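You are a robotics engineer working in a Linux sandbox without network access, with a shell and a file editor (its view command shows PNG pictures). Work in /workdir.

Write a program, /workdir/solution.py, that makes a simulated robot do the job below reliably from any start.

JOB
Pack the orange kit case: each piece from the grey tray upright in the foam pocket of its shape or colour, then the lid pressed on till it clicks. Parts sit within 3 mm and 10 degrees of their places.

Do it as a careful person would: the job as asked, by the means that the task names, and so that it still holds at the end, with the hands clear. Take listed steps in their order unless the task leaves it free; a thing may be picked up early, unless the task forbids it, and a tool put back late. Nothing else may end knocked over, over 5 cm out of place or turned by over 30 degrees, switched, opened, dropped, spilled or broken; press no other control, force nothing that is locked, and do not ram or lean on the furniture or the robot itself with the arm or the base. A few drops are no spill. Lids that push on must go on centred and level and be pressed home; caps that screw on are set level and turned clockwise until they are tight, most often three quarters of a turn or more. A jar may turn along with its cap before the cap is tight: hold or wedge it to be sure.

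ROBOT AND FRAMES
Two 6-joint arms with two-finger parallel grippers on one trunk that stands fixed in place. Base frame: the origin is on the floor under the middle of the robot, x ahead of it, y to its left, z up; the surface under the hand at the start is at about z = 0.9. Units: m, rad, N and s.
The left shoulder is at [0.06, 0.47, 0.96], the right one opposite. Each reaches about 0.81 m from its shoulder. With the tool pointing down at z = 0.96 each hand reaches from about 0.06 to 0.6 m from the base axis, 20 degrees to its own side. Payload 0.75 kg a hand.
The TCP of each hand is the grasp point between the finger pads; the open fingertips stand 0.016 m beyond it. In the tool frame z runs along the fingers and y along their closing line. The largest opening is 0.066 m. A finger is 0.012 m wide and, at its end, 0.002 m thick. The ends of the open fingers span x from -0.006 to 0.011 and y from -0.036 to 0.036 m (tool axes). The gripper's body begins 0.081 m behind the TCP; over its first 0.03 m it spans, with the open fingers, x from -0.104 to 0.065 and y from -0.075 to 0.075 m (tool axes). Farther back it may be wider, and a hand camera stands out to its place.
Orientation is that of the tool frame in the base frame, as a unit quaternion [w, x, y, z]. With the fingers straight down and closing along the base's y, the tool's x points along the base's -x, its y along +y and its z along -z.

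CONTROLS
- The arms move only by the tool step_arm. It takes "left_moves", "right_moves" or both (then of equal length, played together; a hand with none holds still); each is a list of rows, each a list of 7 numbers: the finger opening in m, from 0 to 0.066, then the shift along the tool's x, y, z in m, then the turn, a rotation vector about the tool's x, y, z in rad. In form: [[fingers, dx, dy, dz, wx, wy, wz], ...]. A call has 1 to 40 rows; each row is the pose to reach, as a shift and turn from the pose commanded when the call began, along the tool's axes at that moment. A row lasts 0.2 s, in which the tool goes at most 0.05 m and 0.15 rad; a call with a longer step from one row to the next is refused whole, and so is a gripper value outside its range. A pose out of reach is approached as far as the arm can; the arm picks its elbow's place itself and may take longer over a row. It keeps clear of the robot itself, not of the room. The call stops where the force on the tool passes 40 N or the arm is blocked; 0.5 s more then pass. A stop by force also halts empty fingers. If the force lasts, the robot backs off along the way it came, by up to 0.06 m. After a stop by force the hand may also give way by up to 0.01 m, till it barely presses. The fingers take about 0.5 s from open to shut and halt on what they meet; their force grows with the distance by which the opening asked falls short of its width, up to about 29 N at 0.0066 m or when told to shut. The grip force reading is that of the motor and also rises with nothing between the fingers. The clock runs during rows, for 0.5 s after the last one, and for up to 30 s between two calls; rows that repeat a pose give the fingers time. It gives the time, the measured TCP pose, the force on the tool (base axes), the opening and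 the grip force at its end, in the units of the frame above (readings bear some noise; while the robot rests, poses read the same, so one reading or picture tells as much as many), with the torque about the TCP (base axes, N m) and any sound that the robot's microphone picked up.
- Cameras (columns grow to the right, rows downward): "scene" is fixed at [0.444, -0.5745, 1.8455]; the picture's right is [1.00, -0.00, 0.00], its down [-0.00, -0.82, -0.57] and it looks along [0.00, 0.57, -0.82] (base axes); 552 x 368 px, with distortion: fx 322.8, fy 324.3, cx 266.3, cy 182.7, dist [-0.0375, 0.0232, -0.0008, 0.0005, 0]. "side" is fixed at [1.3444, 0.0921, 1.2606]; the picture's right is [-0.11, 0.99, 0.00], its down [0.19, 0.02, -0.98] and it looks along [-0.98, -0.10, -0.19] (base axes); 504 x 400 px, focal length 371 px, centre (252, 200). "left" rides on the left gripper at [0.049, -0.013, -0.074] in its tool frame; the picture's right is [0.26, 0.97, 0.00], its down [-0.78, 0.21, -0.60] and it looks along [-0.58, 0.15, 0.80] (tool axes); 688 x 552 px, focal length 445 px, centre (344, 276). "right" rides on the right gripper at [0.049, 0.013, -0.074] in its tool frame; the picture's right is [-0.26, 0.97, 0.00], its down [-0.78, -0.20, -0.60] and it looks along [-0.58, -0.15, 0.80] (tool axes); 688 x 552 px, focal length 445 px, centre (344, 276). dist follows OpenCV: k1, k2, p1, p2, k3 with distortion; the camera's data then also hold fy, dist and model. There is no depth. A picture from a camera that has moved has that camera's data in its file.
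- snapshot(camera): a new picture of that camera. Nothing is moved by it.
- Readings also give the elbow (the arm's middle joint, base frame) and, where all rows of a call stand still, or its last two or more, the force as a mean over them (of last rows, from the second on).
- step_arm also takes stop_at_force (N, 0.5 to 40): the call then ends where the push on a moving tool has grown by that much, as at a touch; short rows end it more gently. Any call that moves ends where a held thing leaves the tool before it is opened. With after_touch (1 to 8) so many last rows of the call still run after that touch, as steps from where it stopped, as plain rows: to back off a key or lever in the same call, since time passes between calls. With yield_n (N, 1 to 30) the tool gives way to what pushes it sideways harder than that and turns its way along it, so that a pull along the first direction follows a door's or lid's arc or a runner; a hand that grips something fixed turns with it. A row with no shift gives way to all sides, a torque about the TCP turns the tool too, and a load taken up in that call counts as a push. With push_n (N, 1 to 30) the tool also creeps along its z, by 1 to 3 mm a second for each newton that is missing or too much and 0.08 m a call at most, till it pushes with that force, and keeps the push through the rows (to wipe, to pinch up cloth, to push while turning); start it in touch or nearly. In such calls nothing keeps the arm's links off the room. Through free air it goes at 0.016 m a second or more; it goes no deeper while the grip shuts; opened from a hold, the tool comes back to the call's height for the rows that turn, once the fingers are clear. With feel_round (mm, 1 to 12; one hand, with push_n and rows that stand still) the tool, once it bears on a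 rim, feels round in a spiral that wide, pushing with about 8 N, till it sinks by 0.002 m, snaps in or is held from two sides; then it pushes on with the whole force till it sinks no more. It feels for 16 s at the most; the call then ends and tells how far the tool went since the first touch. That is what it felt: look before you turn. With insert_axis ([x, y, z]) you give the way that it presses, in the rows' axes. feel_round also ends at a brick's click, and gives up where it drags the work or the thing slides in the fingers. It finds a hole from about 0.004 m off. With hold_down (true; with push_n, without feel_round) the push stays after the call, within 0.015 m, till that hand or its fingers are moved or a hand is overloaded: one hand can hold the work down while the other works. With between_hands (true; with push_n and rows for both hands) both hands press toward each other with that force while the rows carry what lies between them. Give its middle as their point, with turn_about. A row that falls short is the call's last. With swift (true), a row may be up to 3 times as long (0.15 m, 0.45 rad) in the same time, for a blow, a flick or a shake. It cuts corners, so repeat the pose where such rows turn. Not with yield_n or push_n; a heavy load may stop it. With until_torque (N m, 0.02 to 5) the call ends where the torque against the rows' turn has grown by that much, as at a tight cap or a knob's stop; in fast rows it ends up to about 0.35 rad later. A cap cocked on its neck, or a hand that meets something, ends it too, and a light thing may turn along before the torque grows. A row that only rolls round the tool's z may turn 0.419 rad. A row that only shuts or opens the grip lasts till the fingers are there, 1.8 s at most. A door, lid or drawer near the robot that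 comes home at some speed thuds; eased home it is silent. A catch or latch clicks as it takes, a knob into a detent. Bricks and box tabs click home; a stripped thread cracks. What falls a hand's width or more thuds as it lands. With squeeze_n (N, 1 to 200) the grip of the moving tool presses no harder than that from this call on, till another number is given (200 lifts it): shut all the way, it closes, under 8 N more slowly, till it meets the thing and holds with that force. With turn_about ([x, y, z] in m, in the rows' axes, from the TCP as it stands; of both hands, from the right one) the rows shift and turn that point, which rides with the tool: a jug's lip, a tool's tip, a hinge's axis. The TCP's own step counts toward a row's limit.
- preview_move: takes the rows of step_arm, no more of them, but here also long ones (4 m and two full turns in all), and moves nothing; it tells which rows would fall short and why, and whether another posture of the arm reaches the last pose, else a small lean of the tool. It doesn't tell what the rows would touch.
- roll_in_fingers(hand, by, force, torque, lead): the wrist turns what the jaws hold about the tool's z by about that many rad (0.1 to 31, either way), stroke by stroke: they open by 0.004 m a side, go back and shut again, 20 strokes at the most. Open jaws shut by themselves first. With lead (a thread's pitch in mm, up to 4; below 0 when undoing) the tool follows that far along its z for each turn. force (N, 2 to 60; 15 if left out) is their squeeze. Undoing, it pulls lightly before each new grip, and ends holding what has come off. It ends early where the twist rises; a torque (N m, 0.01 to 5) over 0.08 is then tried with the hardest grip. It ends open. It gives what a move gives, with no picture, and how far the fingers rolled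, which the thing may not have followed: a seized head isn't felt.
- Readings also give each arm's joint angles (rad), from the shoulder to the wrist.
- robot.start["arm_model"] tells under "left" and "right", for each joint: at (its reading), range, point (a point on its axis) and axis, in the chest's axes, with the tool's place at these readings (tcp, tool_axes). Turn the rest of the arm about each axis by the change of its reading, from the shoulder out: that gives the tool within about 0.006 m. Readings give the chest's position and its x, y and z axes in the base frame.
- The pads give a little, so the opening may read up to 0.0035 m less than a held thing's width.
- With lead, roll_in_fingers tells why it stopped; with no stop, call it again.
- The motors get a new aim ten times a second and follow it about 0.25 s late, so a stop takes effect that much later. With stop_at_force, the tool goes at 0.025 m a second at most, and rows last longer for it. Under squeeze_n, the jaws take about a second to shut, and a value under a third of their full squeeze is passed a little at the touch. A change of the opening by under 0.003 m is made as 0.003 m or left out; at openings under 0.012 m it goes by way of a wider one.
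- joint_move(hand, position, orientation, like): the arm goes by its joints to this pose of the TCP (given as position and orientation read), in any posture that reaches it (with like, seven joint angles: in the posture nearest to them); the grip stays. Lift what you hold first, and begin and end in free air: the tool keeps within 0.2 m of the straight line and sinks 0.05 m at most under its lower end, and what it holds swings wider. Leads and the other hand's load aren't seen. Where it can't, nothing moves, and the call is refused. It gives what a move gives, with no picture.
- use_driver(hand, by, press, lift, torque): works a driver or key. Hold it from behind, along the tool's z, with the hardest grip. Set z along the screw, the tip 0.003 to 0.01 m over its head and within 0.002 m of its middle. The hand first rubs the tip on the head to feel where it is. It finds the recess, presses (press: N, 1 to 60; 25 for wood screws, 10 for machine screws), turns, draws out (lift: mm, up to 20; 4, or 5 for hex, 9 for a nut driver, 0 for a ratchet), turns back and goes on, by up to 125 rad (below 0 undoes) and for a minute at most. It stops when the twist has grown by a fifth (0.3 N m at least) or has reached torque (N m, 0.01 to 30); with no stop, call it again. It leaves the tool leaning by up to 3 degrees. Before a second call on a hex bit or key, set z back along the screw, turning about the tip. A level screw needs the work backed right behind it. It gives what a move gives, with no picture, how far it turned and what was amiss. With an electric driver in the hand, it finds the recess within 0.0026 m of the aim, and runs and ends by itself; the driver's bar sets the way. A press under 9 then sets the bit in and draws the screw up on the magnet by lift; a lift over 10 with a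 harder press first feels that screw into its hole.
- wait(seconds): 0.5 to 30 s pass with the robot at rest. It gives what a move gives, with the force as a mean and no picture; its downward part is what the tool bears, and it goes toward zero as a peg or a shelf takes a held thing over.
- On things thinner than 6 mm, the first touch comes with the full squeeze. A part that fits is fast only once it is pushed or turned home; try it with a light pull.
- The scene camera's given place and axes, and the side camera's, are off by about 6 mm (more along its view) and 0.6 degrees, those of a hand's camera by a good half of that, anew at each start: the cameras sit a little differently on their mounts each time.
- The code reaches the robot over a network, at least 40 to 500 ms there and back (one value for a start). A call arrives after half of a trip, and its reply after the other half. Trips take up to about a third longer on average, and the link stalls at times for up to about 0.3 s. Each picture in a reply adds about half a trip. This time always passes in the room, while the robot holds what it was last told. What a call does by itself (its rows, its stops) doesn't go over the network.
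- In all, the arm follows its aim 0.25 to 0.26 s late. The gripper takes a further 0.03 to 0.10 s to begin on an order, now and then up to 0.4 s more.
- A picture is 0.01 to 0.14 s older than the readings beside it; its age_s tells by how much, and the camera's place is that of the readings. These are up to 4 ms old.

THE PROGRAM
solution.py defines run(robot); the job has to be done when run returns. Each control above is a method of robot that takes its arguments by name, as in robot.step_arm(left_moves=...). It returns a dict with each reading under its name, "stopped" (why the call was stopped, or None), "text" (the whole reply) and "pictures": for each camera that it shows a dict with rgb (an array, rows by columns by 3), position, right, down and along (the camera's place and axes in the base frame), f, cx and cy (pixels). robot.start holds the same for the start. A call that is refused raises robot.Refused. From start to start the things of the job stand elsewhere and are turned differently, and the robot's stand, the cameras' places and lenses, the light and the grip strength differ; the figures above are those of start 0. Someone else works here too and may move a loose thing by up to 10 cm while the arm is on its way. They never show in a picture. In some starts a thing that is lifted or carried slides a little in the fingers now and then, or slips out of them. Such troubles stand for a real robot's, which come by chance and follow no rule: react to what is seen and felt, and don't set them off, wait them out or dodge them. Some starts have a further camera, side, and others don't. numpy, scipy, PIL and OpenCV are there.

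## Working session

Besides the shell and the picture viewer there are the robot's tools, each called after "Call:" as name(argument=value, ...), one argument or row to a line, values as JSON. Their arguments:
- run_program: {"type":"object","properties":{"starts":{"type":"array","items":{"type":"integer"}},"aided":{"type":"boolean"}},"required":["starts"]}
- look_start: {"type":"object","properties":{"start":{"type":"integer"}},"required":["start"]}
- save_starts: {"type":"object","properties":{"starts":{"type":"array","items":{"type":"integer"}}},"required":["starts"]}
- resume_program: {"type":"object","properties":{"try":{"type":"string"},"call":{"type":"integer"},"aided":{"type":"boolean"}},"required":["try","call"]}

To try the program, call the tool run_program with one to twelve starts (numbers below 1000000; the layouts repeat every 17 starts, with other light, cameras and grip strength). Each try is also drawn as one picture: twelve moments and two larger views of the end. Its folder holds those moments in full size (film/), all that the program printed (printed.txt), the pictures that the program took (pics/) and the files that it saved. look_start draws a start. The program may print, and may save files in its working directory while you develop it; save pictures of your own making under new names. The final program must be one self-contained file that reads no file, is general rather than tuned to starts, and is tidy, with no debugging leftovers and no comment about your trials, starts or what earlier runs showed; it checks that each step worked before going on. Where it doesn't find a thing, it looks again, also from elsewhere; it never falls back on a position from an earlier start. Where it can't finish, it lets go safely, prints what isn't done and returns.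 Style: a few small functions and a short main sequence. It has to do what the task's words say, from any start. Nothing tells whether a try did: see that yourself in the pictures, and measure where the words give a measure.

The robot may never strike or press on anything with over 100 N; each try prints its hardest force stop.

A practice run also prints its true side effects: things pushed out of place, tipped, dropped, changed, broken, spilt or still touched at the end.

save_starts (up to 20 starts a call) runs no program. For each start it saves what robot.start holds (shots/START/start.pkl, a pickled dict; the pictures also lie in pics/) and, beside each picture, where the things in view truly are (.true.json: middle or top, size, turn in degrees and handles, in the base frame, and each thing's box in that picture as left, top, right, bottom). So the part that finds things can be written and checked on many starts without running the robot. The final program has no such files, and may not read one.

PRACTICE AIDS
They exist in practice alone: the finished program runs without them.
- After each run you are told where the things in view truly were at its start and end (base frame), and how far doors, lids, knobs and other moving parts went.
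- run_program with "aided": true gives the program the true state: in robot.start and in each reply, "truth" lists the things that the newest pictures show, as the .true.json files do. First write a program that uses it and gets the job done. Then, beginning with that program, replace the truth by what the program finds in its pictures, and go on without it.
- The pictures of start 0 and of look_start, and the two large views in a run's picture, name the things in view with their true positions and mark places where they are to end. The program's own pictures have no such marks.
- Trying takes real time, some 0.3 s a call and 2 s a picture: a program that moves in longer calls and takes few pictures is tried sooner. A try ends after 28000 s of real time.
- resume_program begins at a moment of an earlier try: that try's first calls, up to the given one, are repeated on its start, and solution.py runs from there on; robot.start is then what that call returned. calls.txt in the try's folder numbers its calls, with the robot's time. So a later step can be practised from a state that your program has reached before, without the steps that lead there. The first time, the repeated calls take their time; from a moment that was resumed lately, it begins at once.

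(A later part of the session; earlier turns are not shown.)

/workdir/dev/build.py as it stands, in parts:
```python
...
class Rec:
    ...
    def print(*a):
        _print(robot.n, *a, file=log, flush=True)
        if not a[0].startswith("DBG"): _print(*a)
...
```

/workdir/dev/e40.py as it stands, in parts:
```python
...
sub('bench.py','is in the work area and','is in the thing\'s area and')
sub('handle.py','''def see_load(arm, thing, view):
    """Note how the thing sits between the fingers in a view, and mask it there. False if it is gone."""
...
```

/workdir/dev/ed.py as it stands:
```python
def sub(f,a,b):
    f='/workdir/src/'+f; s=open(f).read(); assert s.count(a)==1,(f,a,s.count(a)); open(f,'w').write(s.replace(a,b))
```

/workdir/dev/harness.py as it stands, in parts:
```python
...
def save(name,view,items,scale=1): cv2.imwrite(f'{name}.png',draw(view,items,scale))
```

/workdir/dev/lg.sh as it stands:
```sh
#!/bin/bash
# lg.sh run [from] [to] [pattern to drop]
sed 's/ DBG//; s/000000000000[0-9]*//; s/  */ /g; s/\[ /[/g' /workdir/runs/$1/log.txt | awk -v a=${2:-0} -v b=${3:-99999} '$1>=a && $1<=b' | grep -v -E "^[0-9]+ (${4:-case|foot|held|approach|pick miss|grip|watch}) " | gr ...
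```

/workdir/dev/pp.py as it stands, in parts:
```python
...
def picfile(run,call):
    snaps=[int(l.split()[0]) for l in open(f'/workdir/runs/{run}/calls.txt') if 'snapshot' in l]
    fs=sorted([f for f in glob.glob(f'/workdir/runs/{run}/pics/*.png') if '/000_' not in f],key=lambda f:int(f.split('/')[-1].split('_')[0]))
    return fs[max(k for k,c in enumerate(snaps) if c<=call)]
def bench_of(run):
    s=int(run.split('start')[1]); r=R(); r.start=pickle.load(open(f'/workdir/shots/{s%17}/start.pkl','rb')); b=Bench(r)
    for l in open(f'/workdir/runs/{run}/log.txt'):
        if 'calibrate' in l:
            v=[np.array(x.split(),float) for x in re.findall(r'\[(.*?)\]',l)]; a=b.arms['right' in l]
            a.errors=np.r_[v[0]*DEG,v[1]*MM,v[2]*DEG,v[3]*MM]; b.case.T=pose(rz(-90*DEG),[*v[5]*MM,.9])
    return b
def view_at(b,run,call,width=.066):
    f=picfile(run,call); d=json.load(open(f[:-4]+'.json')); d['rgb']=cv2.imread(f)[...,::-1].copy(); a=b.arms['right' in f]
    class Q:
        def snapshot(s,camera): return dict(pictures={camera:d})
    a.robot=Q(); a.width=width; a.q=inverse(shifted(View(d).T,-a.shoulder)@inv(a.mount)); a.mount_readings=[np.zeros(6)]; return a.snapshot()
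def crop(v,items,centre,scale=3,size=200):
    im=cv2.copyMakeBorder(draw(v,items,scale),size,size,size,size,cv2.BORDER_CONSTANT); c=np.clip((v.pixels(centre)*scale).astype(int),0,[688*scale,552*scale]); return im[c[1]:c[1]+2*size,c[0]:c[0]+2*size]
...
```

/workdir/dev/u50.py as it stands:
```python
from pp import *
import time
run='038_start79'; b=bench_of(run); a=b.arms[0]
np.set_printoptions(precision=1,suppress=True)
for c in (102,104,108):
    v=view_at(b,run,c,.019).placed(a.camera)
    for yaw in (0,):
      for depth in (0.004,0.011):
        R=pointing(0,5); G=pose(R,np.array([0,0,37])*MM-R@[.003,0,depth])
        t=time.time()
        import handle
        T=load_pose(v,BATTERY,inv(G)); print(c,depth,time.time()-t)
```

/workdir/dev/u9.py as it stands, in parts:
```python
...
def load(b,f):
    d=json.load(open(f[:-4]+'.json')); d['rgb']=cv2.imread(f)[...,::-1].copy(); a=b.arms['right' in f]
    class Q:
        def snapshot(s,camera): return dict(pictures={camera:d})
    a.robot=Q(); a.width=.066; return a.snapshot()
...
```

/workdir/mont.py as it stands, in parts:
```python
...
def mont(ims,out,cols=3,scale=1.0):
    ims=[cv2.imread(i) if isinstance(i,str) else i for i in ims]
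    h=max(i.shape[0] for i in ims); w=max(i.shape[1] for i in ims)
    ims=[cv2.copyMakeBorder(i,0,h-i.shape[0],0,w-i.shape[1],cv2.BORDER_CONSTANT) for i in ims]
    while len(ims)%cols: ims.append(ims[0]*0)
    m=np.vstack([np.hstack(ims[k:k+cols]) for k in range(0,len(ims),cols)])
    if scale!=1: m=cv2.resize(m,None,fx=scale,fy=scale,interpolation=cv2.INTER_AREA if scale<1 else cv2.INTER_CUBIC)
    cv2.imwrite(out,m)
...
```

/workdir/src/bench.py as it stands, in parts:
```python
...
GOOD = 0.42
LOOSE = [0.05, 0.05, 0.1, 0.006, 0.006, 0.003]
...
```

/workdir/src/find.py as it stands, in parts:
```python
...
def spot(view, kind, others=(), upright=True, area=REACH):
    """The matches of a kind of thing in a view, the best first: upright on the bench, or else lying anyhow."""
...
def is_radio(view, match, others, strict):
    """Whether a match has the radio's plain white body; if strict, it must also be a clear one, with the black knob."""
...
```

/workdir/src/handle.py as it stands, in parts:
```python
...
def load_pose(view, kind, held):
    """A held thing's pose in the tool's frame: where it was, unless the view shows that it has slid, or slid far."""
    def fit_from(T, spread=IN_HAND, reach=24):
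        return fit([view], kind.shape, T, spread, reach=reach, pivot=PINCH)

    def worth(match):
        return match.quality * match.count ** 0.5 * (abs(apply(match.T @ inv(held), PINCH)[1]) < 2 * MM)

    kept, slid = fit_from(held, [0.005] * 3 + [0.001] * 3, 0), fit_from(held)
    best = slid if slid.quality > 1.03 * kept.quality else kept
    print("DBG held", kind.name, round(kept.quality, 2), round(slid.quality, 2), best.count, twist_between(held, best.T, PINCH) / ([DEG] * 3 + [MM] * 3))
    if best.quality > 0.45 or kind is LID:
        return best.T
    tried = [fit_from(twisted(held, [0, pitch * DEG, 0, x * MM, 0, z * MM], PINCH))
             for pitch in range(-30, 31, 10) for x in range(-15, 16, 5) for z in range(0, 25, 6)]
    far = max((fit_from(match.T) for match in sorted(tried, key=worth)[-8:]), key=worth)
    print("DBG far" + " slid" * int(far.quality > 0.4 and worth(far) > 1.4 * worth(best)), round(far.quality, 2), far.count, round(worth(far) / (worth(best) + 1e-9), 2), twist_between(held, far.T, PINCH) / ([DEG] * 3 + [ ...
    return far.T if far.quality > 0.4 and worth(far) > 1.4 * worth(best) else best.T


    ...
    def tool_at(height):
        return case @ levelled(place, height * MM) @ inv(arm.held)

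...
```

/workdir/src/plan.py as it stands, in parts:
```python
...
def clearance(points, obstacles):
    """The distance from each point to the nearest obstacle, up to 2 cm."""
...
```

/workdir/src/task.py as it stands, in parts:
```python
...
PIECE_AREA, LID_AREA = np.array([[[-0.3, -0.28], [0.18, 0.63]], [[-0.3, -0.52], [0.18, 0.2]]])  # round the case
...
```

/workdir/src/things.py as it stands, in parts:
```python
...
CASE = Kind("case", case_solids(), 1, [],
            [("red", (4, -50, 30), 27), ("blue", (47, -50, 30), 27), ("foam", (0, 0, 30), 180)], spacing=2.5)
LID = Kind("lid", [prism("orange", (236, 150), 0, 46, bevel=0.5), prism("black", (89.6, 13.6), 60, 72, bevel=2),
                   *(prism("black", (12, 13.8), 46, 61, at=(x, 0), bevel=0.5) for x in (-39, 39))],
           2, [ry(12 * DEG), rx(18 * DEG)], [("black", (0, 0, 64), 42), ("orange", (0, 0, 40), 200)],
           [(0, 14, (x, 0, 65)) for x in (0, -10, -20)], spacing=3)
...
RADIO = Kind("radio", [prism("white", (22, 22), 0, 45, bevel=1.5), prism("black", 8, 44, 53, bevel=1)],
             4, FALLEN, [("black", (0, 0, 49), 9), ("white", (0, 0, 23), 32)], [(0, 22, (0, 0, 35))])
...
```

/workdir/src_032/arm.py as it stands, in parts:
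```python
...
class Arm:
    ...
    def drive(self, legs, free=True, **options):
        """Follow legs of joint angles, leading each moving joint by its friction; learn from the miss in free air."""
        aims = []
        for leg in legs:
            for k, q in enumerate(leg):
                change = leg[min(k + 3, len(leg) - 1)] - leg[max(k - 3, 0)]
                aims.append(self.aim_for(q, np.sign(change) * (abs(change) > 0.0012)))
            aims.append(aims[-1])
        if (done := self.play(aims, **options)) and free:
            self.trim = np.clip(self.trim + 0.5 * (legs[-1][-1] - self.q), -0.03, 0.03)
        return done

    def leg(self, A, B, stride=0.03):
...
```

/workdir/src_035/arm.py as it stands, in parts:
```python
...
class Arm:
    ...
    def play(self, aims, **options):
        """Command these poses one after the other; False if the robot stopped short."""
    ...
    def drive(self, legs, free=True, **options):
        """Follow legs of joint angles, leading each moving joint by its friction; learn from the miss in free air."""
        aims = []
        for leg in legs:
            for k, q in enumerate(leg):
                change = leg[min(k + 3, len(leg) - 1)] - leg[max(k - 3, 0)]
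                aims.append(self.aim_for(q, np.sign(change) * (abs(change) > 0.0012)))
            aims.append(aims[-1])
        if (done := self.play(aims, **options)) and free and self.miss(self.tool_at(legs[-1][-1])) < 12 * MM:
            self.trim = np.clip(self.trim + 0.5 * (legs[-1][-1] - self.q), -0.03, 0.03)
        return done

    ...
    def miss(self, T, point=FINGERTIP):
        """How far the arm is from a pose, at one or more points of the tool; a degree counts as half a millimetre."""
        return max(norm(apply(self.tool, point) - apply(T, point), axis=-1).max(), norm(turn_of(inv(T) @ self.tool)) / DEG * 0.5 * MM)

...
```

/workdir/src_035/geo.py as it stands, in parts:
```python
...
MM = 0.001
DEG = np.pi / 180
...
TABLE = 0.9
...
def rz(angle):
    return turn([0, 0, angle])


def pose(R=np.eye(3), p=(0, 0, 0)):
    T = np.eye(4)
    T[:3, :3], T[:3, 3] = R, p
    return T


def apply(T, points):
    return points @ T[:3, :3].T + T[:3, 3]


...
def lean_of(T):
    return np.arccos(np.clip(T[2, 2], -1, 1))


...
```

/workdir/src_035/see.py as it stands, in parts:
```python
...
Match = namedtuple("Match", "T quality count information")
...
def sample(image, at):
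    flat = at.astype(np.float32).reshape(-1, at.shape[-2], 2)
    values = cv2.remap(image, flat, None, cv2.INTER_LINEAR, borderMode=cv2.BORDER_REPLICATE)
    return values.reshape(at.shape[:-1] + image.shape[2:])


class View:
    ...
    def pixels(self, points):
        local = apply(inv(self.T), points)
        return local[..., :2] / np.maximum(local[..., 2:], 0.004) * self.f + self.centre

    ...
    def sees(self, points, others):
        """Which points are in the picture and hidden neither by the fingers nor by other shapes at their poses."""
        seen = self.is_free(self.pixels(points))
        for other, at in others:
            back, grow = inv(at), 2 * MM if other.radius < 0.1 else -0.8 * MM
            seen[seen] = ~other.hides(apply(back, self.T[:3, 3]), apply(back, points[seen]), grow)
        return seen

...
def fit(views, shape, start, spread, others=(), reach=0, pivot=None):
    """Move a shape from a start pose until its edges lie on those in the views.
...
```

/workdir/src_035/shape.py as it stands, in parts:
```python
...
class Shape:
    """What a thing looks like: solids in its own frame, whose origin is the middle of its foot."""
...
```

```bash
cd /workdir/dev; python - <<'E'
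from ed import sub
sub('handle.py',"if best.quality > 0.45 or kind is LID:","if best.quality > 0.65 or kind is LID:")
sub('arm.py',"""        if (done := self.play(aims, **options)) and free and self.miss(self.tool_at(legs[-1][-1])) < 12 * MM:
            self.trim = np.clip(self.trim + 0.5 * (legs[-1][-1] - self.q), -0.03, 0.03)
""","""        if (done := self.play(aims, **options)) and free:
            near = self.miss(self.tool_at(legs[-1][-1])) < 12 * MM
            self.trim = near * np.clip(self.trim + 0.5 * (legs[-1][-1] - self.q), -0.03, 0.03)
""")
E
python u50.py; grep -h "far slid" ../runs/03[5678]*/log.txt | cut -c1-120; cat f_drop.py
```

```text
DBG held battery 0.48 0.48 90 [-0.4  0.1  0.1 -1.7  0.5  0.7]
DBG far slid 0.82 111 1.9 [-1.4 -0.1 -0.3  0.2  0.8 23.6]
102 0.004 2.917141914367676
DBG held battery 0.52 0.51 101 [-0.7  0.1  0.1 -1.1  0.4  1. ]
DBG far slid 0.81 110 1.63 [-1.3  0.1 -0.4  0.2  0.7 16.2]
102 0.011 2.863999843597412
DBG held battery 0.45 0.31 89 [-0.   0.   0.1 -1.8  0.6  0.7]
DBG far slid 0.64 135 1.74 [-0.4 -0.2  2.9  0.8 -0.3 22.2]
104 0.004 2.8475453853607178
DBG held battery 0.47 0.43 101 [-0.2  0.1  0.  -1.3  0.6  0.9]
DBG far slid 0.64 135 1.56 [-0.4 -0.3  2.9  0.8 -0.4 15.2]
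104 0.011 3.1237130165100098
DBG held battery 0.35 0.4 90 [ 0.1  3.5  0.2 -1.6  0.2  1.3]
DBG far slid 0.73 137 2.25 [ 0.5  4.6  1.1  1.6 -0.1 22. ]
108 0.004 2.925893783569336
DBG held battery 0.37 0.52 101 [-0.1  3.5  0.2 -1.5  0.4  2.5]
DBG far slid 0.73 137 1.64 [ 0.5  4.6  1.1  1.1 -0.  15. ]
108 0.011 2.9472532272338867
109 DBG far slid 0.74 101 2.19 [ -0.8  10.9  -0.5 -16.5   0.1   5.6]
322 DBG far slid 0.77 136 2.18 [-0.7 30.9 -1.2  1.3 -0.2  8.2]
262 DBG far slid 0.6 151 1.49 [-0.6 16.4 -2.   2.7  0.3  3.4]
113 DBG far slid 0.84 97 2.88 [-1.   7.7  0.7 -5.7 -1.  -4.9]
53 DBG far slid 0.57 240 1.58 [0.3 7.4 0.  0.1 0.2 1.3]
318 DBG far slid 0.55 236 1.54 [0.6 7.  0.5 0.3 0.  1.3]
223 DBG far slid 0.69 229 3.89 [-1.  -0.6  1.9  8.6  0.3 17.2]
146 DBG far slid 0.67 94 1.93 [  0.2 -13.9   1.1  -0.8  -0.9  -7.1]
227 DBG far slid 0.55 156 2.46 [  0.1 -28.4  -0.1   4.2   0.1  -1.7]
82 DBG far slid 0.58 245 1.45 [ 0.2  6.4  0.4 -0.6  0.4  1.4]
364 DBG far slid 0.48 426 1.59 [  0.8 -25.3  -0.2  12.1   0.3   2.6]

_insert = insert
def insert(bench, thing, arm, place):
    if not hasattr(bench, "rng"):
        bench.rng = np.random.default_rng(int(abs(bench.case.T[0, 3]) * 1e7)); bench.todo = [bench.pieces[k] for k in bench.rng.permutation(8)[:4]]
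        bench.shift_at = bench.pieces[bench.rng.integers(8)] if bench.rng.random() < 0.4 else None
    if thing in bench.todo:
        bench.todo.remove(thing); s = bench.rng.uniform(0.0, 1.0)
        goal = arm.raised(bench.case.T @ levelled(place, 70 * MM) @ inv(arm.held))
        bench.use(arm); arm.travel(arm.raised(arm.tool_at((1 - s) * arm.q + s * arm.joints_for(goal))))
        print("DBG FAULT dropped", thing.kind.name, round(s, 2), thing.centre / MM)
        arm.opening = min(arm.width + 0.008, OPEN); arm.play([arm.aim] * 3); arm.opening = 0; arm.play([arm.aim])
        still_holds(arm); return False
    if thing is bench.shift_at:
        bench.shift_at = None; a = bench.rng.uniform(0, 7)
        bench.place_case(shifted(bench.case.T, 0.08 * np.array([-abs(np.cos(a)), np.sin(a), 0])) @ pose(rz(0.2)))
        print("DBG FAULT case", bench.case.T[:2, 3] / MM)
    return _insert(bench, thing, arm, place)
```

```bash
cd /workdir/dev; for s in 66 68 69 70 71; do echo == $s; grep -E "FAULT|lost|heard|no plan|BUDGET|STOP" ../runs/038_start$s/log.txt | sed 's/ DBG//' | cut -c1-110 | head -40; done
```

```text
== 66
56 FAULT dropped meter 0.47 [ 536.3  153.  1012.3]
58 lost meter
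119 FAULT dropped sealant 0.91 [ 493.  -153.9 1014.5]
121 lost sealant
135 FAULT dropped hot transmitter 0.84 [ 452.8  -55.3 1016. ]
137 lost hot transmitter
152 FAULT dropped cold transmitter 0.75 [ 483.5  -64.1 1015.4]
154 lost cold transmitter
262 no plan meter
337 no plan cold transmitter
403 no plan cold transmitter
== 68
90 FAULT dropped battery 0.77 [ 549.5   39.  1015. ]
91 heard: thud
92 lost battery
105 FAULT dropped sealant 0.27 [ 470.   341.5 1018.6]
106 heard: thud
107 lost sealant
118 STOP step_arm stopped in row 6 (left hand): the held thing left the tool; the commanded pose is now the me
119 lost hot transmitter
132 STOP step_arm stopped in row 7 (left hand): the held thing left the tool; the commanded pose is now the me
133 lost cold transmitter
147 FAULT case [448.1  46. ]
178 FAULT dropped union 0.63 [ 515.4  138.2 1019.6]
180 lost union
209 no plan battery
244 FAULT dropped hot transmitter 0.63 [ 519.1   96.4 1016.1]
246 lost hot transmitter
302 no plan battery
336 no plan battery
340 no plan battery
348 no plan battery
352 no plan battery
== 69
110 FAULT dropped battery 0.17 [ 369.4   43.8 1013.5]
111 heard: thud
112 lost battery
340 FAULT dropped cold transmitter 0.4 [ 397.    -5.4 1013.2]
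342 lost cold transmitter
377 FAULT dropped radio 0.26 [ 368.3   -7.3 1015.7]
378 heard: thud
379 heard: thud
379 lost radio
542 FAULT dropped union 0.85 [ 480.7   82.8 1012.8]
544 lost union
== 70
107 FAULT dropped battery 0.67 [ 517.   -97.2 1015.1]
109 lost battery
200 FAULT dropped cold transmitter 0.62 [ 469.5  -57.5 1023.1]
202 lost cold transmitter
218 FAULT dropped radio 0.66 [ 491.  -123.7 1015.8]
220 lost radio
383 FAULT dropped union 0.32 [ 407.5  -37.8 1012.4]
385 lost union
441 STOP step_arm stopped in row 5 (right hand): it sank and bears again, or is held from two sides; the comma
459 FAULT case [ 456.1 -190.2]
695 BUDGET OVER
== 71
83 FAULT dropped meter 0.66 [ 484.3   14.7 1013. ]
85 lost meter
188 no plan hot transmitter
206 FAULT dropped cold transmitter 0.26 [ 433.4   62.5 1018.8]
208 lost cold transmitter
224 FAULT dropped radio 0.29 [ 414.9  105.8 1014.1]
226 lost radio
232 no plan union
236 no plan union
568 FAULT dropped union 0.25 [ 507.9  196.4 1019.8]
570 lost union
790 BUDGET OVER
```

```bash
cd /workdir/dev; ./lg.sh 038_start70 218 700 | grep -E "radio|union" | head -70 | cut -c1-130; echo; ./lg.sh 038_start71 224 800 | grep -E "radio" | head -40 | cut -c1-130
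```

```text
218 FAULT dropped radio 0.66 [491. -123.7 1015.8]
220 lost radio
356 locate union 0.57 251 True [482.4 166.8 927.8] 0.0
356 hop union left slant 10 0.021 11.1 False [366.2 -19.4]
371 locate union 0.51 248 False [368. -21. 919.8] 1.0
373 locate union 0.45 250 True [367. -19.9 922.8] 0.0
373 hop union right slant 15 0.021 5.3 True [484.4 -89.8]
383 FAULT dropped union 0.32 [407.5 -37.8 1012.4]
385 lost union
388 found union [409.2 -36.2 922.7] 1 0.49 251
391 locate union 0.6 250 True [459.8 235.9 927.8] 0.0
391 hop union left slant 60 0.021 14.0 True [484.7 -41.8]
414 seated union 0.66 174 [0. 0.9 0.1 -0.6 0.2 0.3]
482 locate union 0.51 250 True [409.2 -36. 923.3] 0.0
482 hop union right slant 15 0.021 4.8 True [483.2 -91. ]
507 locate union 0.51 248 False [410. -35.3 922.6] 0.6
509 locate union 0.51 250 True [409.8 -35.5 922.9] 0.0
509 hop union right slant 10 0.021 4.5 True [483.1 -91.2]
537 locate union 0.5 250 False [410.2 -34.3 922.5] 0.4
539 locate union 0.5 247 True [410.3 -34.3 922.3] 0.0
539 hop union right slant 10 0.021 4.3 True [483.3 -91. ]
564 locate union 0.5 250 False [411.2 -33.9 922.2] 0.2
566 locate union 0.5 247 True [410.7 -34.3 923. ] 0.0
566 hop union right slant 10 0.021 4.3 True [483.2 -90.9]
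623 found radio [560.9 38.6 913.5] 59 0.58 219
625 not there radio
692 locate union 0.53 248 False [411.7 -33. 923.2] 0.1
694 locate union 0.47 248 True [411.8 -32.6 923.7] 0.0
694 hop union right slant 10 0.021 4.3 True [483.4 -90.9]

224 FAULT dropped radio 0.29 [414.9 105.8 1014.1]
226 lost radio
229 found radio [425.8 11.6 908.2] 90 0.66 177
327 not there radio
383 found radio [428.5 8.9 905.6] 90 0.74 178
385 not there radio
422 found radio [470.6 238.5 970.1] 49 0.55 220
424 not there radio
454 found radio [422.6 9.2 908. ] 89 0.82 185
456 not there radio
488 found radio [422.9 8.9 909.3] 89 0.84 187
490 not there radio
508 found radio [497.7 247.7 939.6] 49 0.56 149
510 not there radio
544 found radio [543.2 141.2 908.2] 79 0.64 127
546 not there radio
558 found radio [499.4 245.7 940.3] 53 0.56 172
560 gone radio 0.22 204
589 found radio [505.6 147.8 972.5] 46 0.7 158
615 not there radio
645 found radio [537.4 129. 931.5] 79 0.64 134
647 not there radio
663 found radio [495.4 137.5 928.7] 35 0.61 170
665 not there radio
753 found radio [533.8 154.5 925.3] 73 0.59 129
755 gone radio 0.14 158
```

```bash
cd /workdir/dev; cat > u51.py <<'E'
from pp import *
np.set_printoptions(precision=1,suppress=True)
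run='038_start71'; b=bench_of(run)
ims=[]
for c0,c1 in ((454,456),(488,490),(383,385)):
    v=view_at(b,run,c0); ms=spot(v,RADIO,[(CASE.shape,b.case.T)],False)
    m=min(ms[:6],key=lambda m:norm(apply(m.T,RADIO.shape.centre)-[.4226,.009,.908])>0.01)
    ims.append(crop(v,[(RADIO.shape,m.T)],m.T[:3,3],2))
    v=view_at(b,run,c1); m2=fit([v],RADIO.shape,m.T,LOOSE,[(CASE.shape,b.case.T)],20)
    print(m.quality,m2.quality,m2.count,is_radio(v,m2,[(CASE.shape,b.case.T)],False))
    ims.append(crop(v,[(RADIO.shape,m2.T)],m.T[:3,3],2))
run='038_start70'
ims+= [cv2.resize(cv2.imread(picfile(run,c)),(500,400))[:, 50:450] for c in (223,225)]
mont(ims,'/workdir/v/a.png',4,1)
E
python u51.py
```

```text
0.8192588386400274 0.6685398284402744 178 False
0.8356700709133131 0.5647074394974265 159 False
0.7524401100690614 0.5746575249212608 196 False
```

View /workdir/v/a.png

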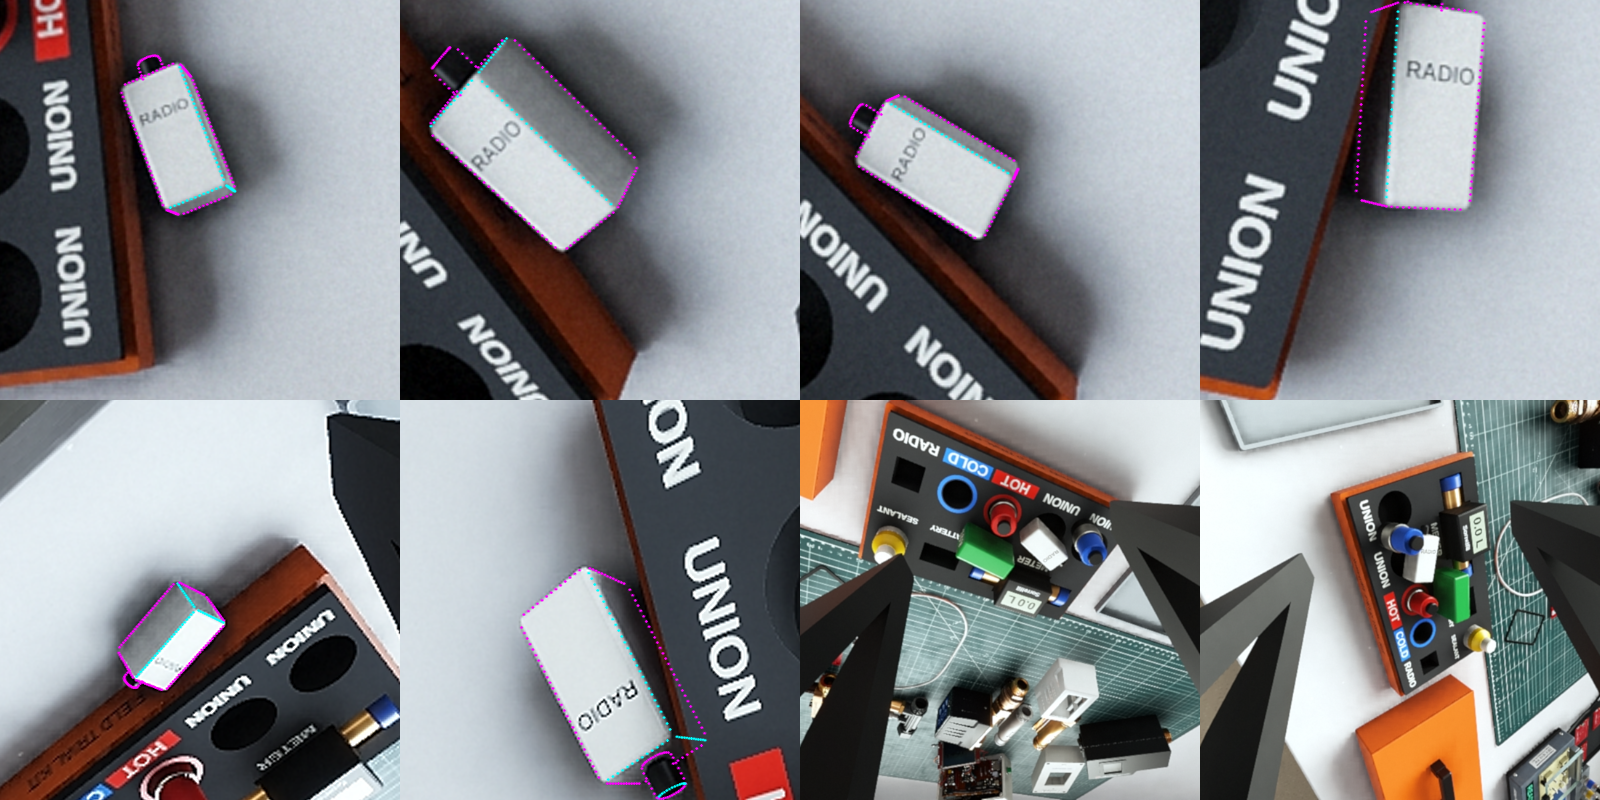

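```bash
cd /workdir/dev; cat ../src/see.py; cat > u52.py <<'E'
from pp import *
import sys
np.set_printoptions(precision=1,suppress=True)
jobs={'0':[('038_start71',228,790,[.4226,.009,.909],3)],'1':[('038_start70',222,690,[.511,-.074,.94],3),('037_start53',36,80,None,1),('037_start57',36,80,None,1),('037_start61',36,80,None,1),('037_start63',36,80,None,1)]}[sys.argv[1]]
out=[]
for run,a,z,at,k in jobs:
    b=bench_of(run)
    if at is None:
        l=[l for l in open(f'/workdir/runs/{run}/log.txt') if 'locate radio' in l and 'True' in l][0]; at=np.array(re.findall(r'\[(.*?)\]',l)[0].split(),float)*MM
    snaps=[int(l.split()[0]) for l in open(f'/workdir/runs/{run}/calls.txt') if 'snapshot' in l]
    for c in [c for c in snaps if a<=c<=z][::k]:
        v=view_at(b,run,c); others=[(CASE.shape,b.case.T)]
        for up in (True,False):
            seen=[]
            for m in spot(v,RADIO,others,up,b.case.T[:2,3]+PIECE_AREA):
                ce=apply(m.T,RADIO.shape.centre)
                if m.quality>GOOD and m.count>70 and all(norm(ce-s)>0.008 for s in seen):
                    seen.append(ce); out.append((run,c,m,norm(v.pixels(ce)-v.pixels(np.array(at)))/v.f*norm(ce-v.T[:3,3])<0.012))
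pickle.dump([(r,c,tuple(m),t) for r,c,m,t in out],open(f'radio{sys.argv[1]}.pkl','wb')); print(len(out),sum(o[3] for o in out))
E
(timeout 570 python u52.py 0 & timeout 570 python u52.py 1; wait)
```

```text
from things import *
# ---------------------------------------------------------------- seeing

Match = namedtuple("Match", "T quality count information")


def step(x, low, high):
    return np.clip((x - low) / (high - low), 0, 1)


def colour_maps(rgb):
    """How well each pixel agrees with each of COLOURS, from 0 to 1; last, with brass and the glints on it."""
    hue, saturation, value = cv2.split(cv2.cvtColor(rgb, cv2.COLOR_RGB2HSV))
    saturation *= value / (value + 12)
    vivid, tinted, pale = step(saturation, 0.3, 0.48), step(saturation, 0.19, 0.34), step(saturation, 0.36, 0.2)

    def near(centre, width):
        return step(abs((hue - centre + 180) % 360 - 180), width + 7, width)

    brass, dull = near(31, 11) * tinted, step(saturation, 0.5, 0.3)
    glints = 0.8 * step(value, 205, 240) * cv2.dilate(brass, np.ones((21, 21)))
    orange = np.maximum(near(19, 8) * vivid, near(31, 13) * tinted * step(value, 215, 240))
    black = np.maximum(dull * step(value, 110, 50), step(value, 65, 40))
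    return [near(0, 9) * vivid, near(218, 16) * vivid, near(138, 18) * step(saturation, 0.1, 0.22),
            near(50, 7) * vivid, brass, orange, black, dull * step(value, 130, 85),
            pale * step(value, 70, 120), pale * step(value, 30, 60), np.maximum(brass, glints)]


def balanced(rgb):
    """The picture with the cast of its bright, pale parts taken out."""
    some = rgb[::4, ::4].reshape(-1, 3)
    high, low = some.max(1), some.min(1)
    pale = some[(high < 252) & (low > 110) & (high - low < 0.2 * high)]
    if len(pale) < 200:
        return rgb
    white = np.median(pale[pale.sum(1) >= np.percentile(pale.sum(1), 60)], axis=0)
    return rgb * (white.mean() / white)


def sample(image, at):
    flat = at.astype(np.float32).reshape(-1, at.shape[-2], 2)
    values = cv2.remap(image, flat, None, cv2.INTER_LINEAR, borderMode=cv2.BORDER_REPLICATE)
    return values.reshape(at.shape[:-1] + image.shape[2:])


class View:
    """One picture, with the camera's pose T and a mask of the pixels that the fingers leave free."""

    def __init__(self, picture):
        self.f, self.centre = picture["f"], np.array([picture["cx"], picture["cy"]]) - 0.5
        axes = np.c_[picture["right"], picture["down"], picture["along"]]
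        self.T = pose(Rotation.from_matrix(axes).as_matrix(), picture["position"])
        self.picture, rgb = picture, picture["rgb"]
        if "dist" in picture:
            K = np.array([[self.f, 0, self.centre[0]], [0, self.f, self.centre[1]], [0, 0, 1]])
            lens = K.copy()
            lens[1, 1] = picture.get("fy", self.f)
            rgb = cv2.undistort(rgb, lens, np.asarray(picture["dist"], float), None, K)
        rgb = balanced(rgb.astype(np.float32))
        self.blurred = {s: cv2.GaussianBlur(rgb, (0, 0), 0.7 * s) for s in (1, 2, 4)}
        self.colours = (255 * np.array(colour_maps(self.blurred[1]))).astype(np.uint8)
        self.free = np.zeros(rgb.shape[:2], np.uint8)
        self.free[3:-3, 3:-3] = 1

    def placed(self, T):
        """The same picture, taken as seen from the camera pose T."""
        view = copy.copy(self)
        view.T = T
        return view

    def pixels(self, points):
        local = apply(inv(self.T), points)
        return local[..., :2] / np.maximum(local[..., 2:], 0.004) * self.f + self.centre

    def point_at(self, pixel, height):
        ray = self.T[:3, :3] @ np.append((pixel - self.centre) / self.f, 1)
        return self.T[:3, 3] + ray * (height - self.T[2, 3]) / min(ray[2], -0.01)

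    def is_free(self, pixels):
        inside = np.clip(pixels + 0.5, 0, np.array(self.free.shape[::-1]) - 1).astype(int)
        return self.free[inside[..., 1], inside[..., 0]] > 0

    def cover(self, corners, margin):
        hull = cv2.convexHull(self.pixels(corners).astype(np.int32))
        cv2.fillConvexPoly(self.free, hull, 0)
        cv2.polylines(self.free, [hull], True, 0, 2 * margin)

    def sees(self, points, others):
        """Which points are in the picture and hidden neither by the fingers nor by other shapes at their poses."""
        seen = self.is_free(self.pixels(points))
        for other, at in others:
            back, grow = inv(at), 2 * MM if other.radius < 0.1 else -0.8 * MM
            seen[seen] = ~other.hides(apply(back, self.T[:3, 3]), apply(back, points[seen]), grow)
        return seen

    def contour(self, shape, T, others=()):
        """The visible edge points of a shape at pose T: places, pixels, pixel normals, colours, creases."""
        points, out, colour, crease = shape.contour(apply(inv(T), self.T[:3, 3]))
        points, normals = apply(T, points), unit((out @ T[:3, :3].T @ self.T[:3, :3])[:, :2])
        seen = self.sees(points, others)
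        return points[seen], self.pixels(points[seen]), normals[seen], colour[seen], crease[seen]

    def edge_strength(self, at, normals, colour, crease, scale):
        """The contrast across edges at these pixels, and how well the colours beside them agree."""
        image, across = self.blurred[scale], normals[:, None] * scale
        change = sample(image, at + 0.7 * across) - sample(image, at - 0.7 * across)
        dark = ((colour == COLOURS.index("black")) | (colour == COLOURS.index("foam"))) & ~crease
        contrast = np.where(dark[:, None], np.maximum(change.sum(-1), 0) / 3 ** 0.5, norm(change, axis=-1))
        layers = self.colours.reshape(-1, self.free.shape[1])
        at, across = np.clip(at, 0, np.array(self.free.shape[::-1]) - 1), normals[:, None] * (1.5 + scale)
        shiny = np.where(colour == COLOURS.index("brass"), len(COLOURS), colour)
        inside, outside = (sample(layers, at + side * across + layer[:, None, None] * [0, len(self.free)]) / 255
                           for side, layer in ((-1, shiny), (1, colour)))
        vivid = (colour < COLOURS.index("black")) & ~crease
        return contrast, inside * (1 - 0.8 * outside * vivid[:, None])


def edge_score(contrast, agreement):
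    return contrast / (contrast + 10) * (0.15 + 0.85 * agreement)


def best_shift(view, contour, reach, scale):
    """The shift in the picture, within reach, at which a contour matches best, and its score."""
    _, pixels, normals, colour, crease = (x[::len(contour[0]) // 100 + 1] for x in contour)
    line = np.arange(-(reach // scale), reach // scale + 1) * scale
    shifts = np.stack(np.meshgrid(line, line), -1).reshape(-1, 2)
    at = pixels[:, None] + shifts
    scores = edge_score(*view.edge_strength(at, normals, colour, crease, scale))
    score = np.where(view.is_free(at), scores, 0.2).mean(0) * (1 - 0.1 * (shifts ** 2).sum(1) / reach ** 2)
    return shifts[score.argmax()], score.max()


def nearest_edges(view, contour, reach, scale):
    """For each contour point: how far along its normal the edge lies, and how sure that is."""
    _, pixels, normals, colour, crease = contour
    line = np.arange(-reach, reach + 0.1, scale / 2)
    at = pixels[:, None] + normals[:, None] * line[:, None]
    contrast, agreement = view.edge_strength(at, normals, colour, crease, scale)
    left, middle, right = contrast[:, :-2], contrast[:, 1:-1], contrast[:, 2:]
    score = edge_score(middle, agreement[:, 1:-1]) * (middle >= left) * (middle > right) * view.is_free(at[:, 1:-1])
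    best = np.arange(len(at)), (score * (1 - 0.5 * (line[1:-1] / reach) ** 2)).argmax(1)
    vertex = (right - left)[best] / np.maximum((2 * middle - left - right)[best], 1e-6) / 2
    return line[1:-1][best[1]] + np.clip(vertex, -0.5, 0.5) * scale / 2, score[best]


def edge_rows(view, contour, pivot, reach, scale):
    """For each contour point: how it moves with a twist, how far it is off, how sure that is, its weight."""
    points, _, normals, _, crease = contour
    if reach > 12:
        offset, sure = normals @ best_shift(view, contour, reach, scale)[0], np.full(len(points), 0.5)
    else:
        offset, sure = nearest_edges(view, contour, reach, scale)
    local = apply(inv(view.T), points)
    slope = np.c_[normals, -(normals * local[:, :2]).sum(1) / local[:, 2]] * view.f / local[:, 2:] @ view.T[:3, :3].T
    return np.c_[np.cross(points - pivot, slope), slope, offset, sure, np.where(crease, 0.3, 1)]


def fit(views, shape, start, spread, others=(), reach=0, pivot=None):
    """Move a shape from a start pose until its edges lie on those in the views.

    spread: how far off the start may be, as a twist about the pivot; reach: the same in pixels.
    """
    pivot = apply(start, shape.centre) if pivot is None else pivot
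    twist, T, prior = np.zeros(6), start, np.diag(np.asarray(spread, float) ** -2.0)
    coarse = [(reach, 2 if reach < 30 else 4)] * (reach > 12) + [(12, 2)] * (reach > 6)
    for width, scale in coarse + [(6, 2), (5, 1), (3.5, 1), (2.5, 1), (2.5, 1)]:
        contours = [(view, view.contour(shape, T, others)) for view in views]
        rows = [edge_rows(view, c, pivot + twist[3:], width, scale) for view, c in contours if len(c[0]) >= 12]
        if not rows:
            return Match(start, 0.0, 0, prior)
        rows = np.vstack(rows)
        J, (offset, sure, worth) = rows[:, :6], rows[:, 6:].T
        change, tolerance = np.zeros(6), 0.35 * width
        for _ in range(4):
            weight = sure * worth / (tolerance ** 2 + (offset - J @ change) ** 2)
            information = J.T * weight @ J + prior
            change = np.linalg.solve(information, J.T * weight @ offset - prior @ twist)
        twist += change
        T = twisted(start, twist, pivot)
    support = sure / (1 + ((offset - J @ change) / 1.5) ** 4)
    return Match(T, np.average(support, weights=worth), len(J), information)
1334 65
```

```bash
cd /workdir/dev; ls -la radio*.pkl; cat > u53.py <<'E'
from pp import *
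import itertools
np.set_printoptions(precision=2,suppress=True,linewidth=150)
C=sum((pickle.load(open(f,'rb')) for f in sorted(glob.glob('radio?.pkl'))),[])
body,knob=(Shape([s]) for s in RADIO.shape.solids)
rows=[];B={}
for (run,c),g in itertools.groupby(C,key=lambda x:x[:2]):
    b=B.setdefault(run,None) or bench_of(run); B[run]=b
    v=view_at(b,run,c); others=[(CASE.shape,b.case.T)]
    for _,_,m,t in g:
        m=Match(*m); ce=apply(m.T,RADIO.shape.centre)
        free=apply(m.T,RADIO.shape.corners)[:,2].min()>TABLE-0.016 and clearance(ce[None],others)[0]>0.002
        if not free: continue
        topped=fit([v],knob,m.T,[1e-4]*3+[1e-3]*3,[(body,m.T)])
        side=np.mgrid[11:12,-8:9:2,3:43:2].reshape(3,-1).T*MM
        Ts=[m.T@pose(rz(k*90*DEG)) for k in range(4)]
        T=max(Ts,key=lambda T:T[:3,0]@(v.T[:3,3]-ce))
        pts=apply(T,side); seen=v.sees(pts,others)
        if seen.sum()<30: f=[0,0,0]
        else:
            rgb=sample(v.blurred[1],v.pixels(pts[seen])[None])[0]+1
            dull,usual=np.percentile(rgb.min(1),[15,50]); f=[dull/usual,np.median(rgb.min(1)/rgb.max(1)),usual]
        rows.append([t,m.quality,m.count,topped.quality,topped.count,is_radio(v,m,others,True),is_radio(v,m,others,False),*f,lean_of(m.T)/DEG,int(run[-2:]),c,*ce])
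rows=np.array(rows,float); np.save('radio.npy',rows)
E
timeout 570 python u53.py; python - <<'E'
import numpy as np
np.set_printoptions(precision=2,suppress=True,linewidth=170,threshold=100000)
r=np.load('/workdir/dev/radio.npy'); t=r[:,0]>0
print(len(r),t.sum(),'strict true/false',r[t,5].sum(),r[~t,5].sum(),'loose',r[t,6].sum(),r[~t,6].sum())
print(r[t][:,1:13]); 
E
```

```text
-rw-r--r-- 1 agent agent 689912 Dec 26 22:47 radio0.pkl
1143 59 strict true/false 2.0 3.0 loose 32.0 347.0
[[  0.66 178.     0.55  26.     1.     1.     0.8    0.97 142.54  89.52  71.   229.  ]
 [  0.63 162.     0.35  18.     0.     1.     0.8    0.97 140.26  89.45  71.   229.  ]
 [  0.6   71.     0.     0.     0.     1.     0.47   0.98 218.41   4.28  71.   302.  ]
 [  0.5   98.     0.09  23.     0.     1.     0.     0.     0.    83.57  71.   302.  ]
 [  0.42 101.     0.11  24.     0.     1.     0.     0.     0.    85.53  71.   302.  ]
 [  0.49 215.     0.58  40.     0.     1.     0.87   0.97 243.12 120.05  71.   314.  ]
 [  0.48 208.     0.47  40.     0.     0.     0.77   0.96 246.11 101.92  71.   314.  ]
 [  0.43 193.     0.42  40.     0.     0.     0.87   0.97 243.38  69.69  71.   314.  ]
 [  0.75  89.     0.     0.     0.     1.     0.77   0.98 203.03  20.88  71.   370.  ]
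 [  0.51 109.     0.     0.     0.     0.     0.89   0.98 207.08 101.6   71.   370.  ]
 [  0.43 162.     0.05  40.     0.     1.     0.64   0.98 205.06  22.89  71.   370.  ]
 [  0.47 103.     0.     0.     0.     1.     0.84   0.98 203.72 170.89  71.   370.  ]
 [  0.46 103.     0.     0.     0.     1.     0.79   0.98 201.66 172.86  71.   370.  ]
 [  0.75 184.     0.63  17.     1.     1.     0.82   1.   129.5   90.01  71.   383.  ]
 [  0.67 184.     0.27  16.     0.     1.     0.82   1.   129.47 113.01  71.   383.  ]
 [  0.48 220.     0.24  40.     0.     1.     0.77   0.99 129.59  52.97  71.   383.  ]
 [  0.46 162.     0.     0.     0.     1.     0.74   0.99 134.48 108.25  71.   383.  ]
 [  0.72 162.     0.     0.     0.     0.     0.7    0.98 231.19 165.56  71.   395.  ]
 [  0.46 162.     0.     0.     0.     0.     0.65   0.98 231.11 169.26  71.   395.  ]
 [  0.67 121.     0.59  15.     0.     0.     0.98   0.98 237.39  89.19  71.   407.  ]
 [  0.48 114.     0.     0.     0.     0.     0.69   0.98 109.8  177.74  71.   407.  ]
 [  0.48 104.     0.4   17.     0.     0.     0.     0.     0.    96.63  71.   407.  ]
 [  0.43  84.     0.4   17.     0.     0.     0.     0.     0.   101.03  71.   407.  ]
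 [  0.79 153.     0.     0.     0.     1.     0.91   0.98 213.2  119.8   71.   446.  ]
 [  0.6  199.     0.45  40.     0.     0.     0.93   0.98 221.07  90.31  71.   446.  ]
 [  0.56 138.     0.     0.     0.     1.     0.89   0.98 219.01 106.55  71.   446.  ]
 [  0.55 134.     0.     0.     0.     1.     0.63   0.98 220.65  32.46  71.   446.  ]
 [  0.52 139.     0.34  24.     0.     1.     0.97   0.98 222.85  99.52  71.   446.  ]
 [  0.7  106.     0.     0.     0.     0.     0.97   0.98 228.65  88.2   71.   464.  ]
 [  0.54 160.     0.38  40.     0.     0.     0.97   0.97 228.44  91.18  71.   464.  ]
 [  0.43 127.     0.     0.     0.     1.     0.81   0.97 228.25 118.56  71.   464.  ]
 [  0.61 132.     0.44  43.     0.     0.     0.93   0.98 221.76  99.16  71.   478.  ]
 [  0.51 186.     0.02  31.     0.     0.     0.63   0.99 214.22  27.25  71.   478.  ]
 [  0.67 194.     0.45  24.     0.     0.     0.93   0.98 207.    94.7   71.   498.  ]
 [  0.61 181.     0.34  19.     0.     0.     0.93   0.98 206.96  89.16  71.   498.  ]
 [  0.75 181.     0.     0.     0.     1.     0.94   0.97 227.85  89.84  71.   516.  ]
 [  0.47 216.     0.37  40.     0.     0.     0.44   0.97 200.88  45.38  71.   516.  ]
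 [  0.47 220.     0.19  40.     0.     1.     0.96   0.97 228.68  16.33  71.   516.  ]
 [  0.45  95.     0.25  32.     0.     1.     0.92   0.98 218.33   1.01  71.   540.  ]
 [  0.76 106.     0.    12.     0.     1.     0.93   0.97 109.84  18.33  71.   540.  ]
 [  0.62  93.     0.     0.     0.     1.     0.94   0.98 235.43 111.92  71.   558.  ]
 [  0.51 107.     0.     0.     0.     0.     0.73   0.98 106.71 175.27  71.   558.  ]
 [  0.49 103.     0.     0.     0.     0.     0.75   0.98 105.28 179.67  71.   558.  ]
 [  0.44 109.     0.     0.     0.     1.     0.7    0.98 117.08  52.99  71.   558.  ]
 [  0.56 105.     0.     0.     0.     0.     0.98   0.98 226.11 100.05  71.   577.  ]
 [  0.49  85.     0.     0.     0.     0.     0.58   0.98 120.51  50.15  71.   577.  ]
 [  0.7  178.     0.     0.     0.     0.     0.94   0.98 218.27  89.75  71.   589.  ]
 [  0.63 216.     0.31  40.     0.     0.     0.93   0.98 218.25  90.17  71.   589.  ]
 [  0.6  162.     0.     0.     0.     0.     0.65   0.98 147.2  163.59  71.   589.  ]
 [  0.45 162.     0.     0.     0.     0.     0.63   0.98  95.8  172.36  71.   623.  ]
 [  0.74 162.     0.47  20.     0.     1.     0.93   0.97 186.85  85.87  71.   629.  ]
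 [  0.66 208.     0.52  36.     0.     1.     0.93   0.97 186.89  89.25  71.   629.  ]
 [  0.7  162.     0.     0.     0.     1.     0.83   0.98 184.95 164.26  71.   629.  ]
 [  0.81 186.     0.47  20.     0.     0.     0.95   0.98 234.09  89.56  71.   659.  ]
 [  0.73 203.     0.39  36.     0.     0.     0.95   0.97 234.44  90.    71.   659.  ]
 [  0.8  185.     0.52  19.     0.     1.     0.94   0.97 214.42  89.77  71.   671.  ]
 [  0.7  206.     0.37  38.     0.     1.     0.94   0.97 214.39  89.61  71.   671.  ]
 [  0.46 219.     0.04  40.     0.     1.     0.95   0.97 216.24  22.49  71.   671.  ]
 [  0.51  90.     0.     0.     0.     1.     0.     0.     0.   104.79  71.   725.  ]]
```

```bash
cd /workdir/dev; sed -i "s/^jobs=.*/jobs={'1':[('038_start70',222,690,[.511,-.074,.94],4)],'2':[('037_start53',36,66,None,1),('037_start57',36,66,None,1),('037_start61',36,66,None,1),('037_start63',36,66,None,1),('037_start55',36,66,None,1),('037_start56',36,66,None,1)]}[sys.argv[1]]/" u52.py; (python u52.py 2 & python u52.py 1; wait); python u53.py;  python - <<'E'
import numpy as np
np.set_printoptions(precision=2,suppress=True,linewidth=170,threshold=100000)
r=np.load('/workdir/dev/radio.npy'); t=r[:,0]>0
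print(len(r),t.sum(),'strict true/false',r[t,5].sum(),r[~t,5].sum(),'loose',r[t,6].sum(),r[~t,6].sum())
E
```

```text
1130 13
1819 43
3795 109 strict true/false 20.0 7.0 loose 72.0 1264.0
```

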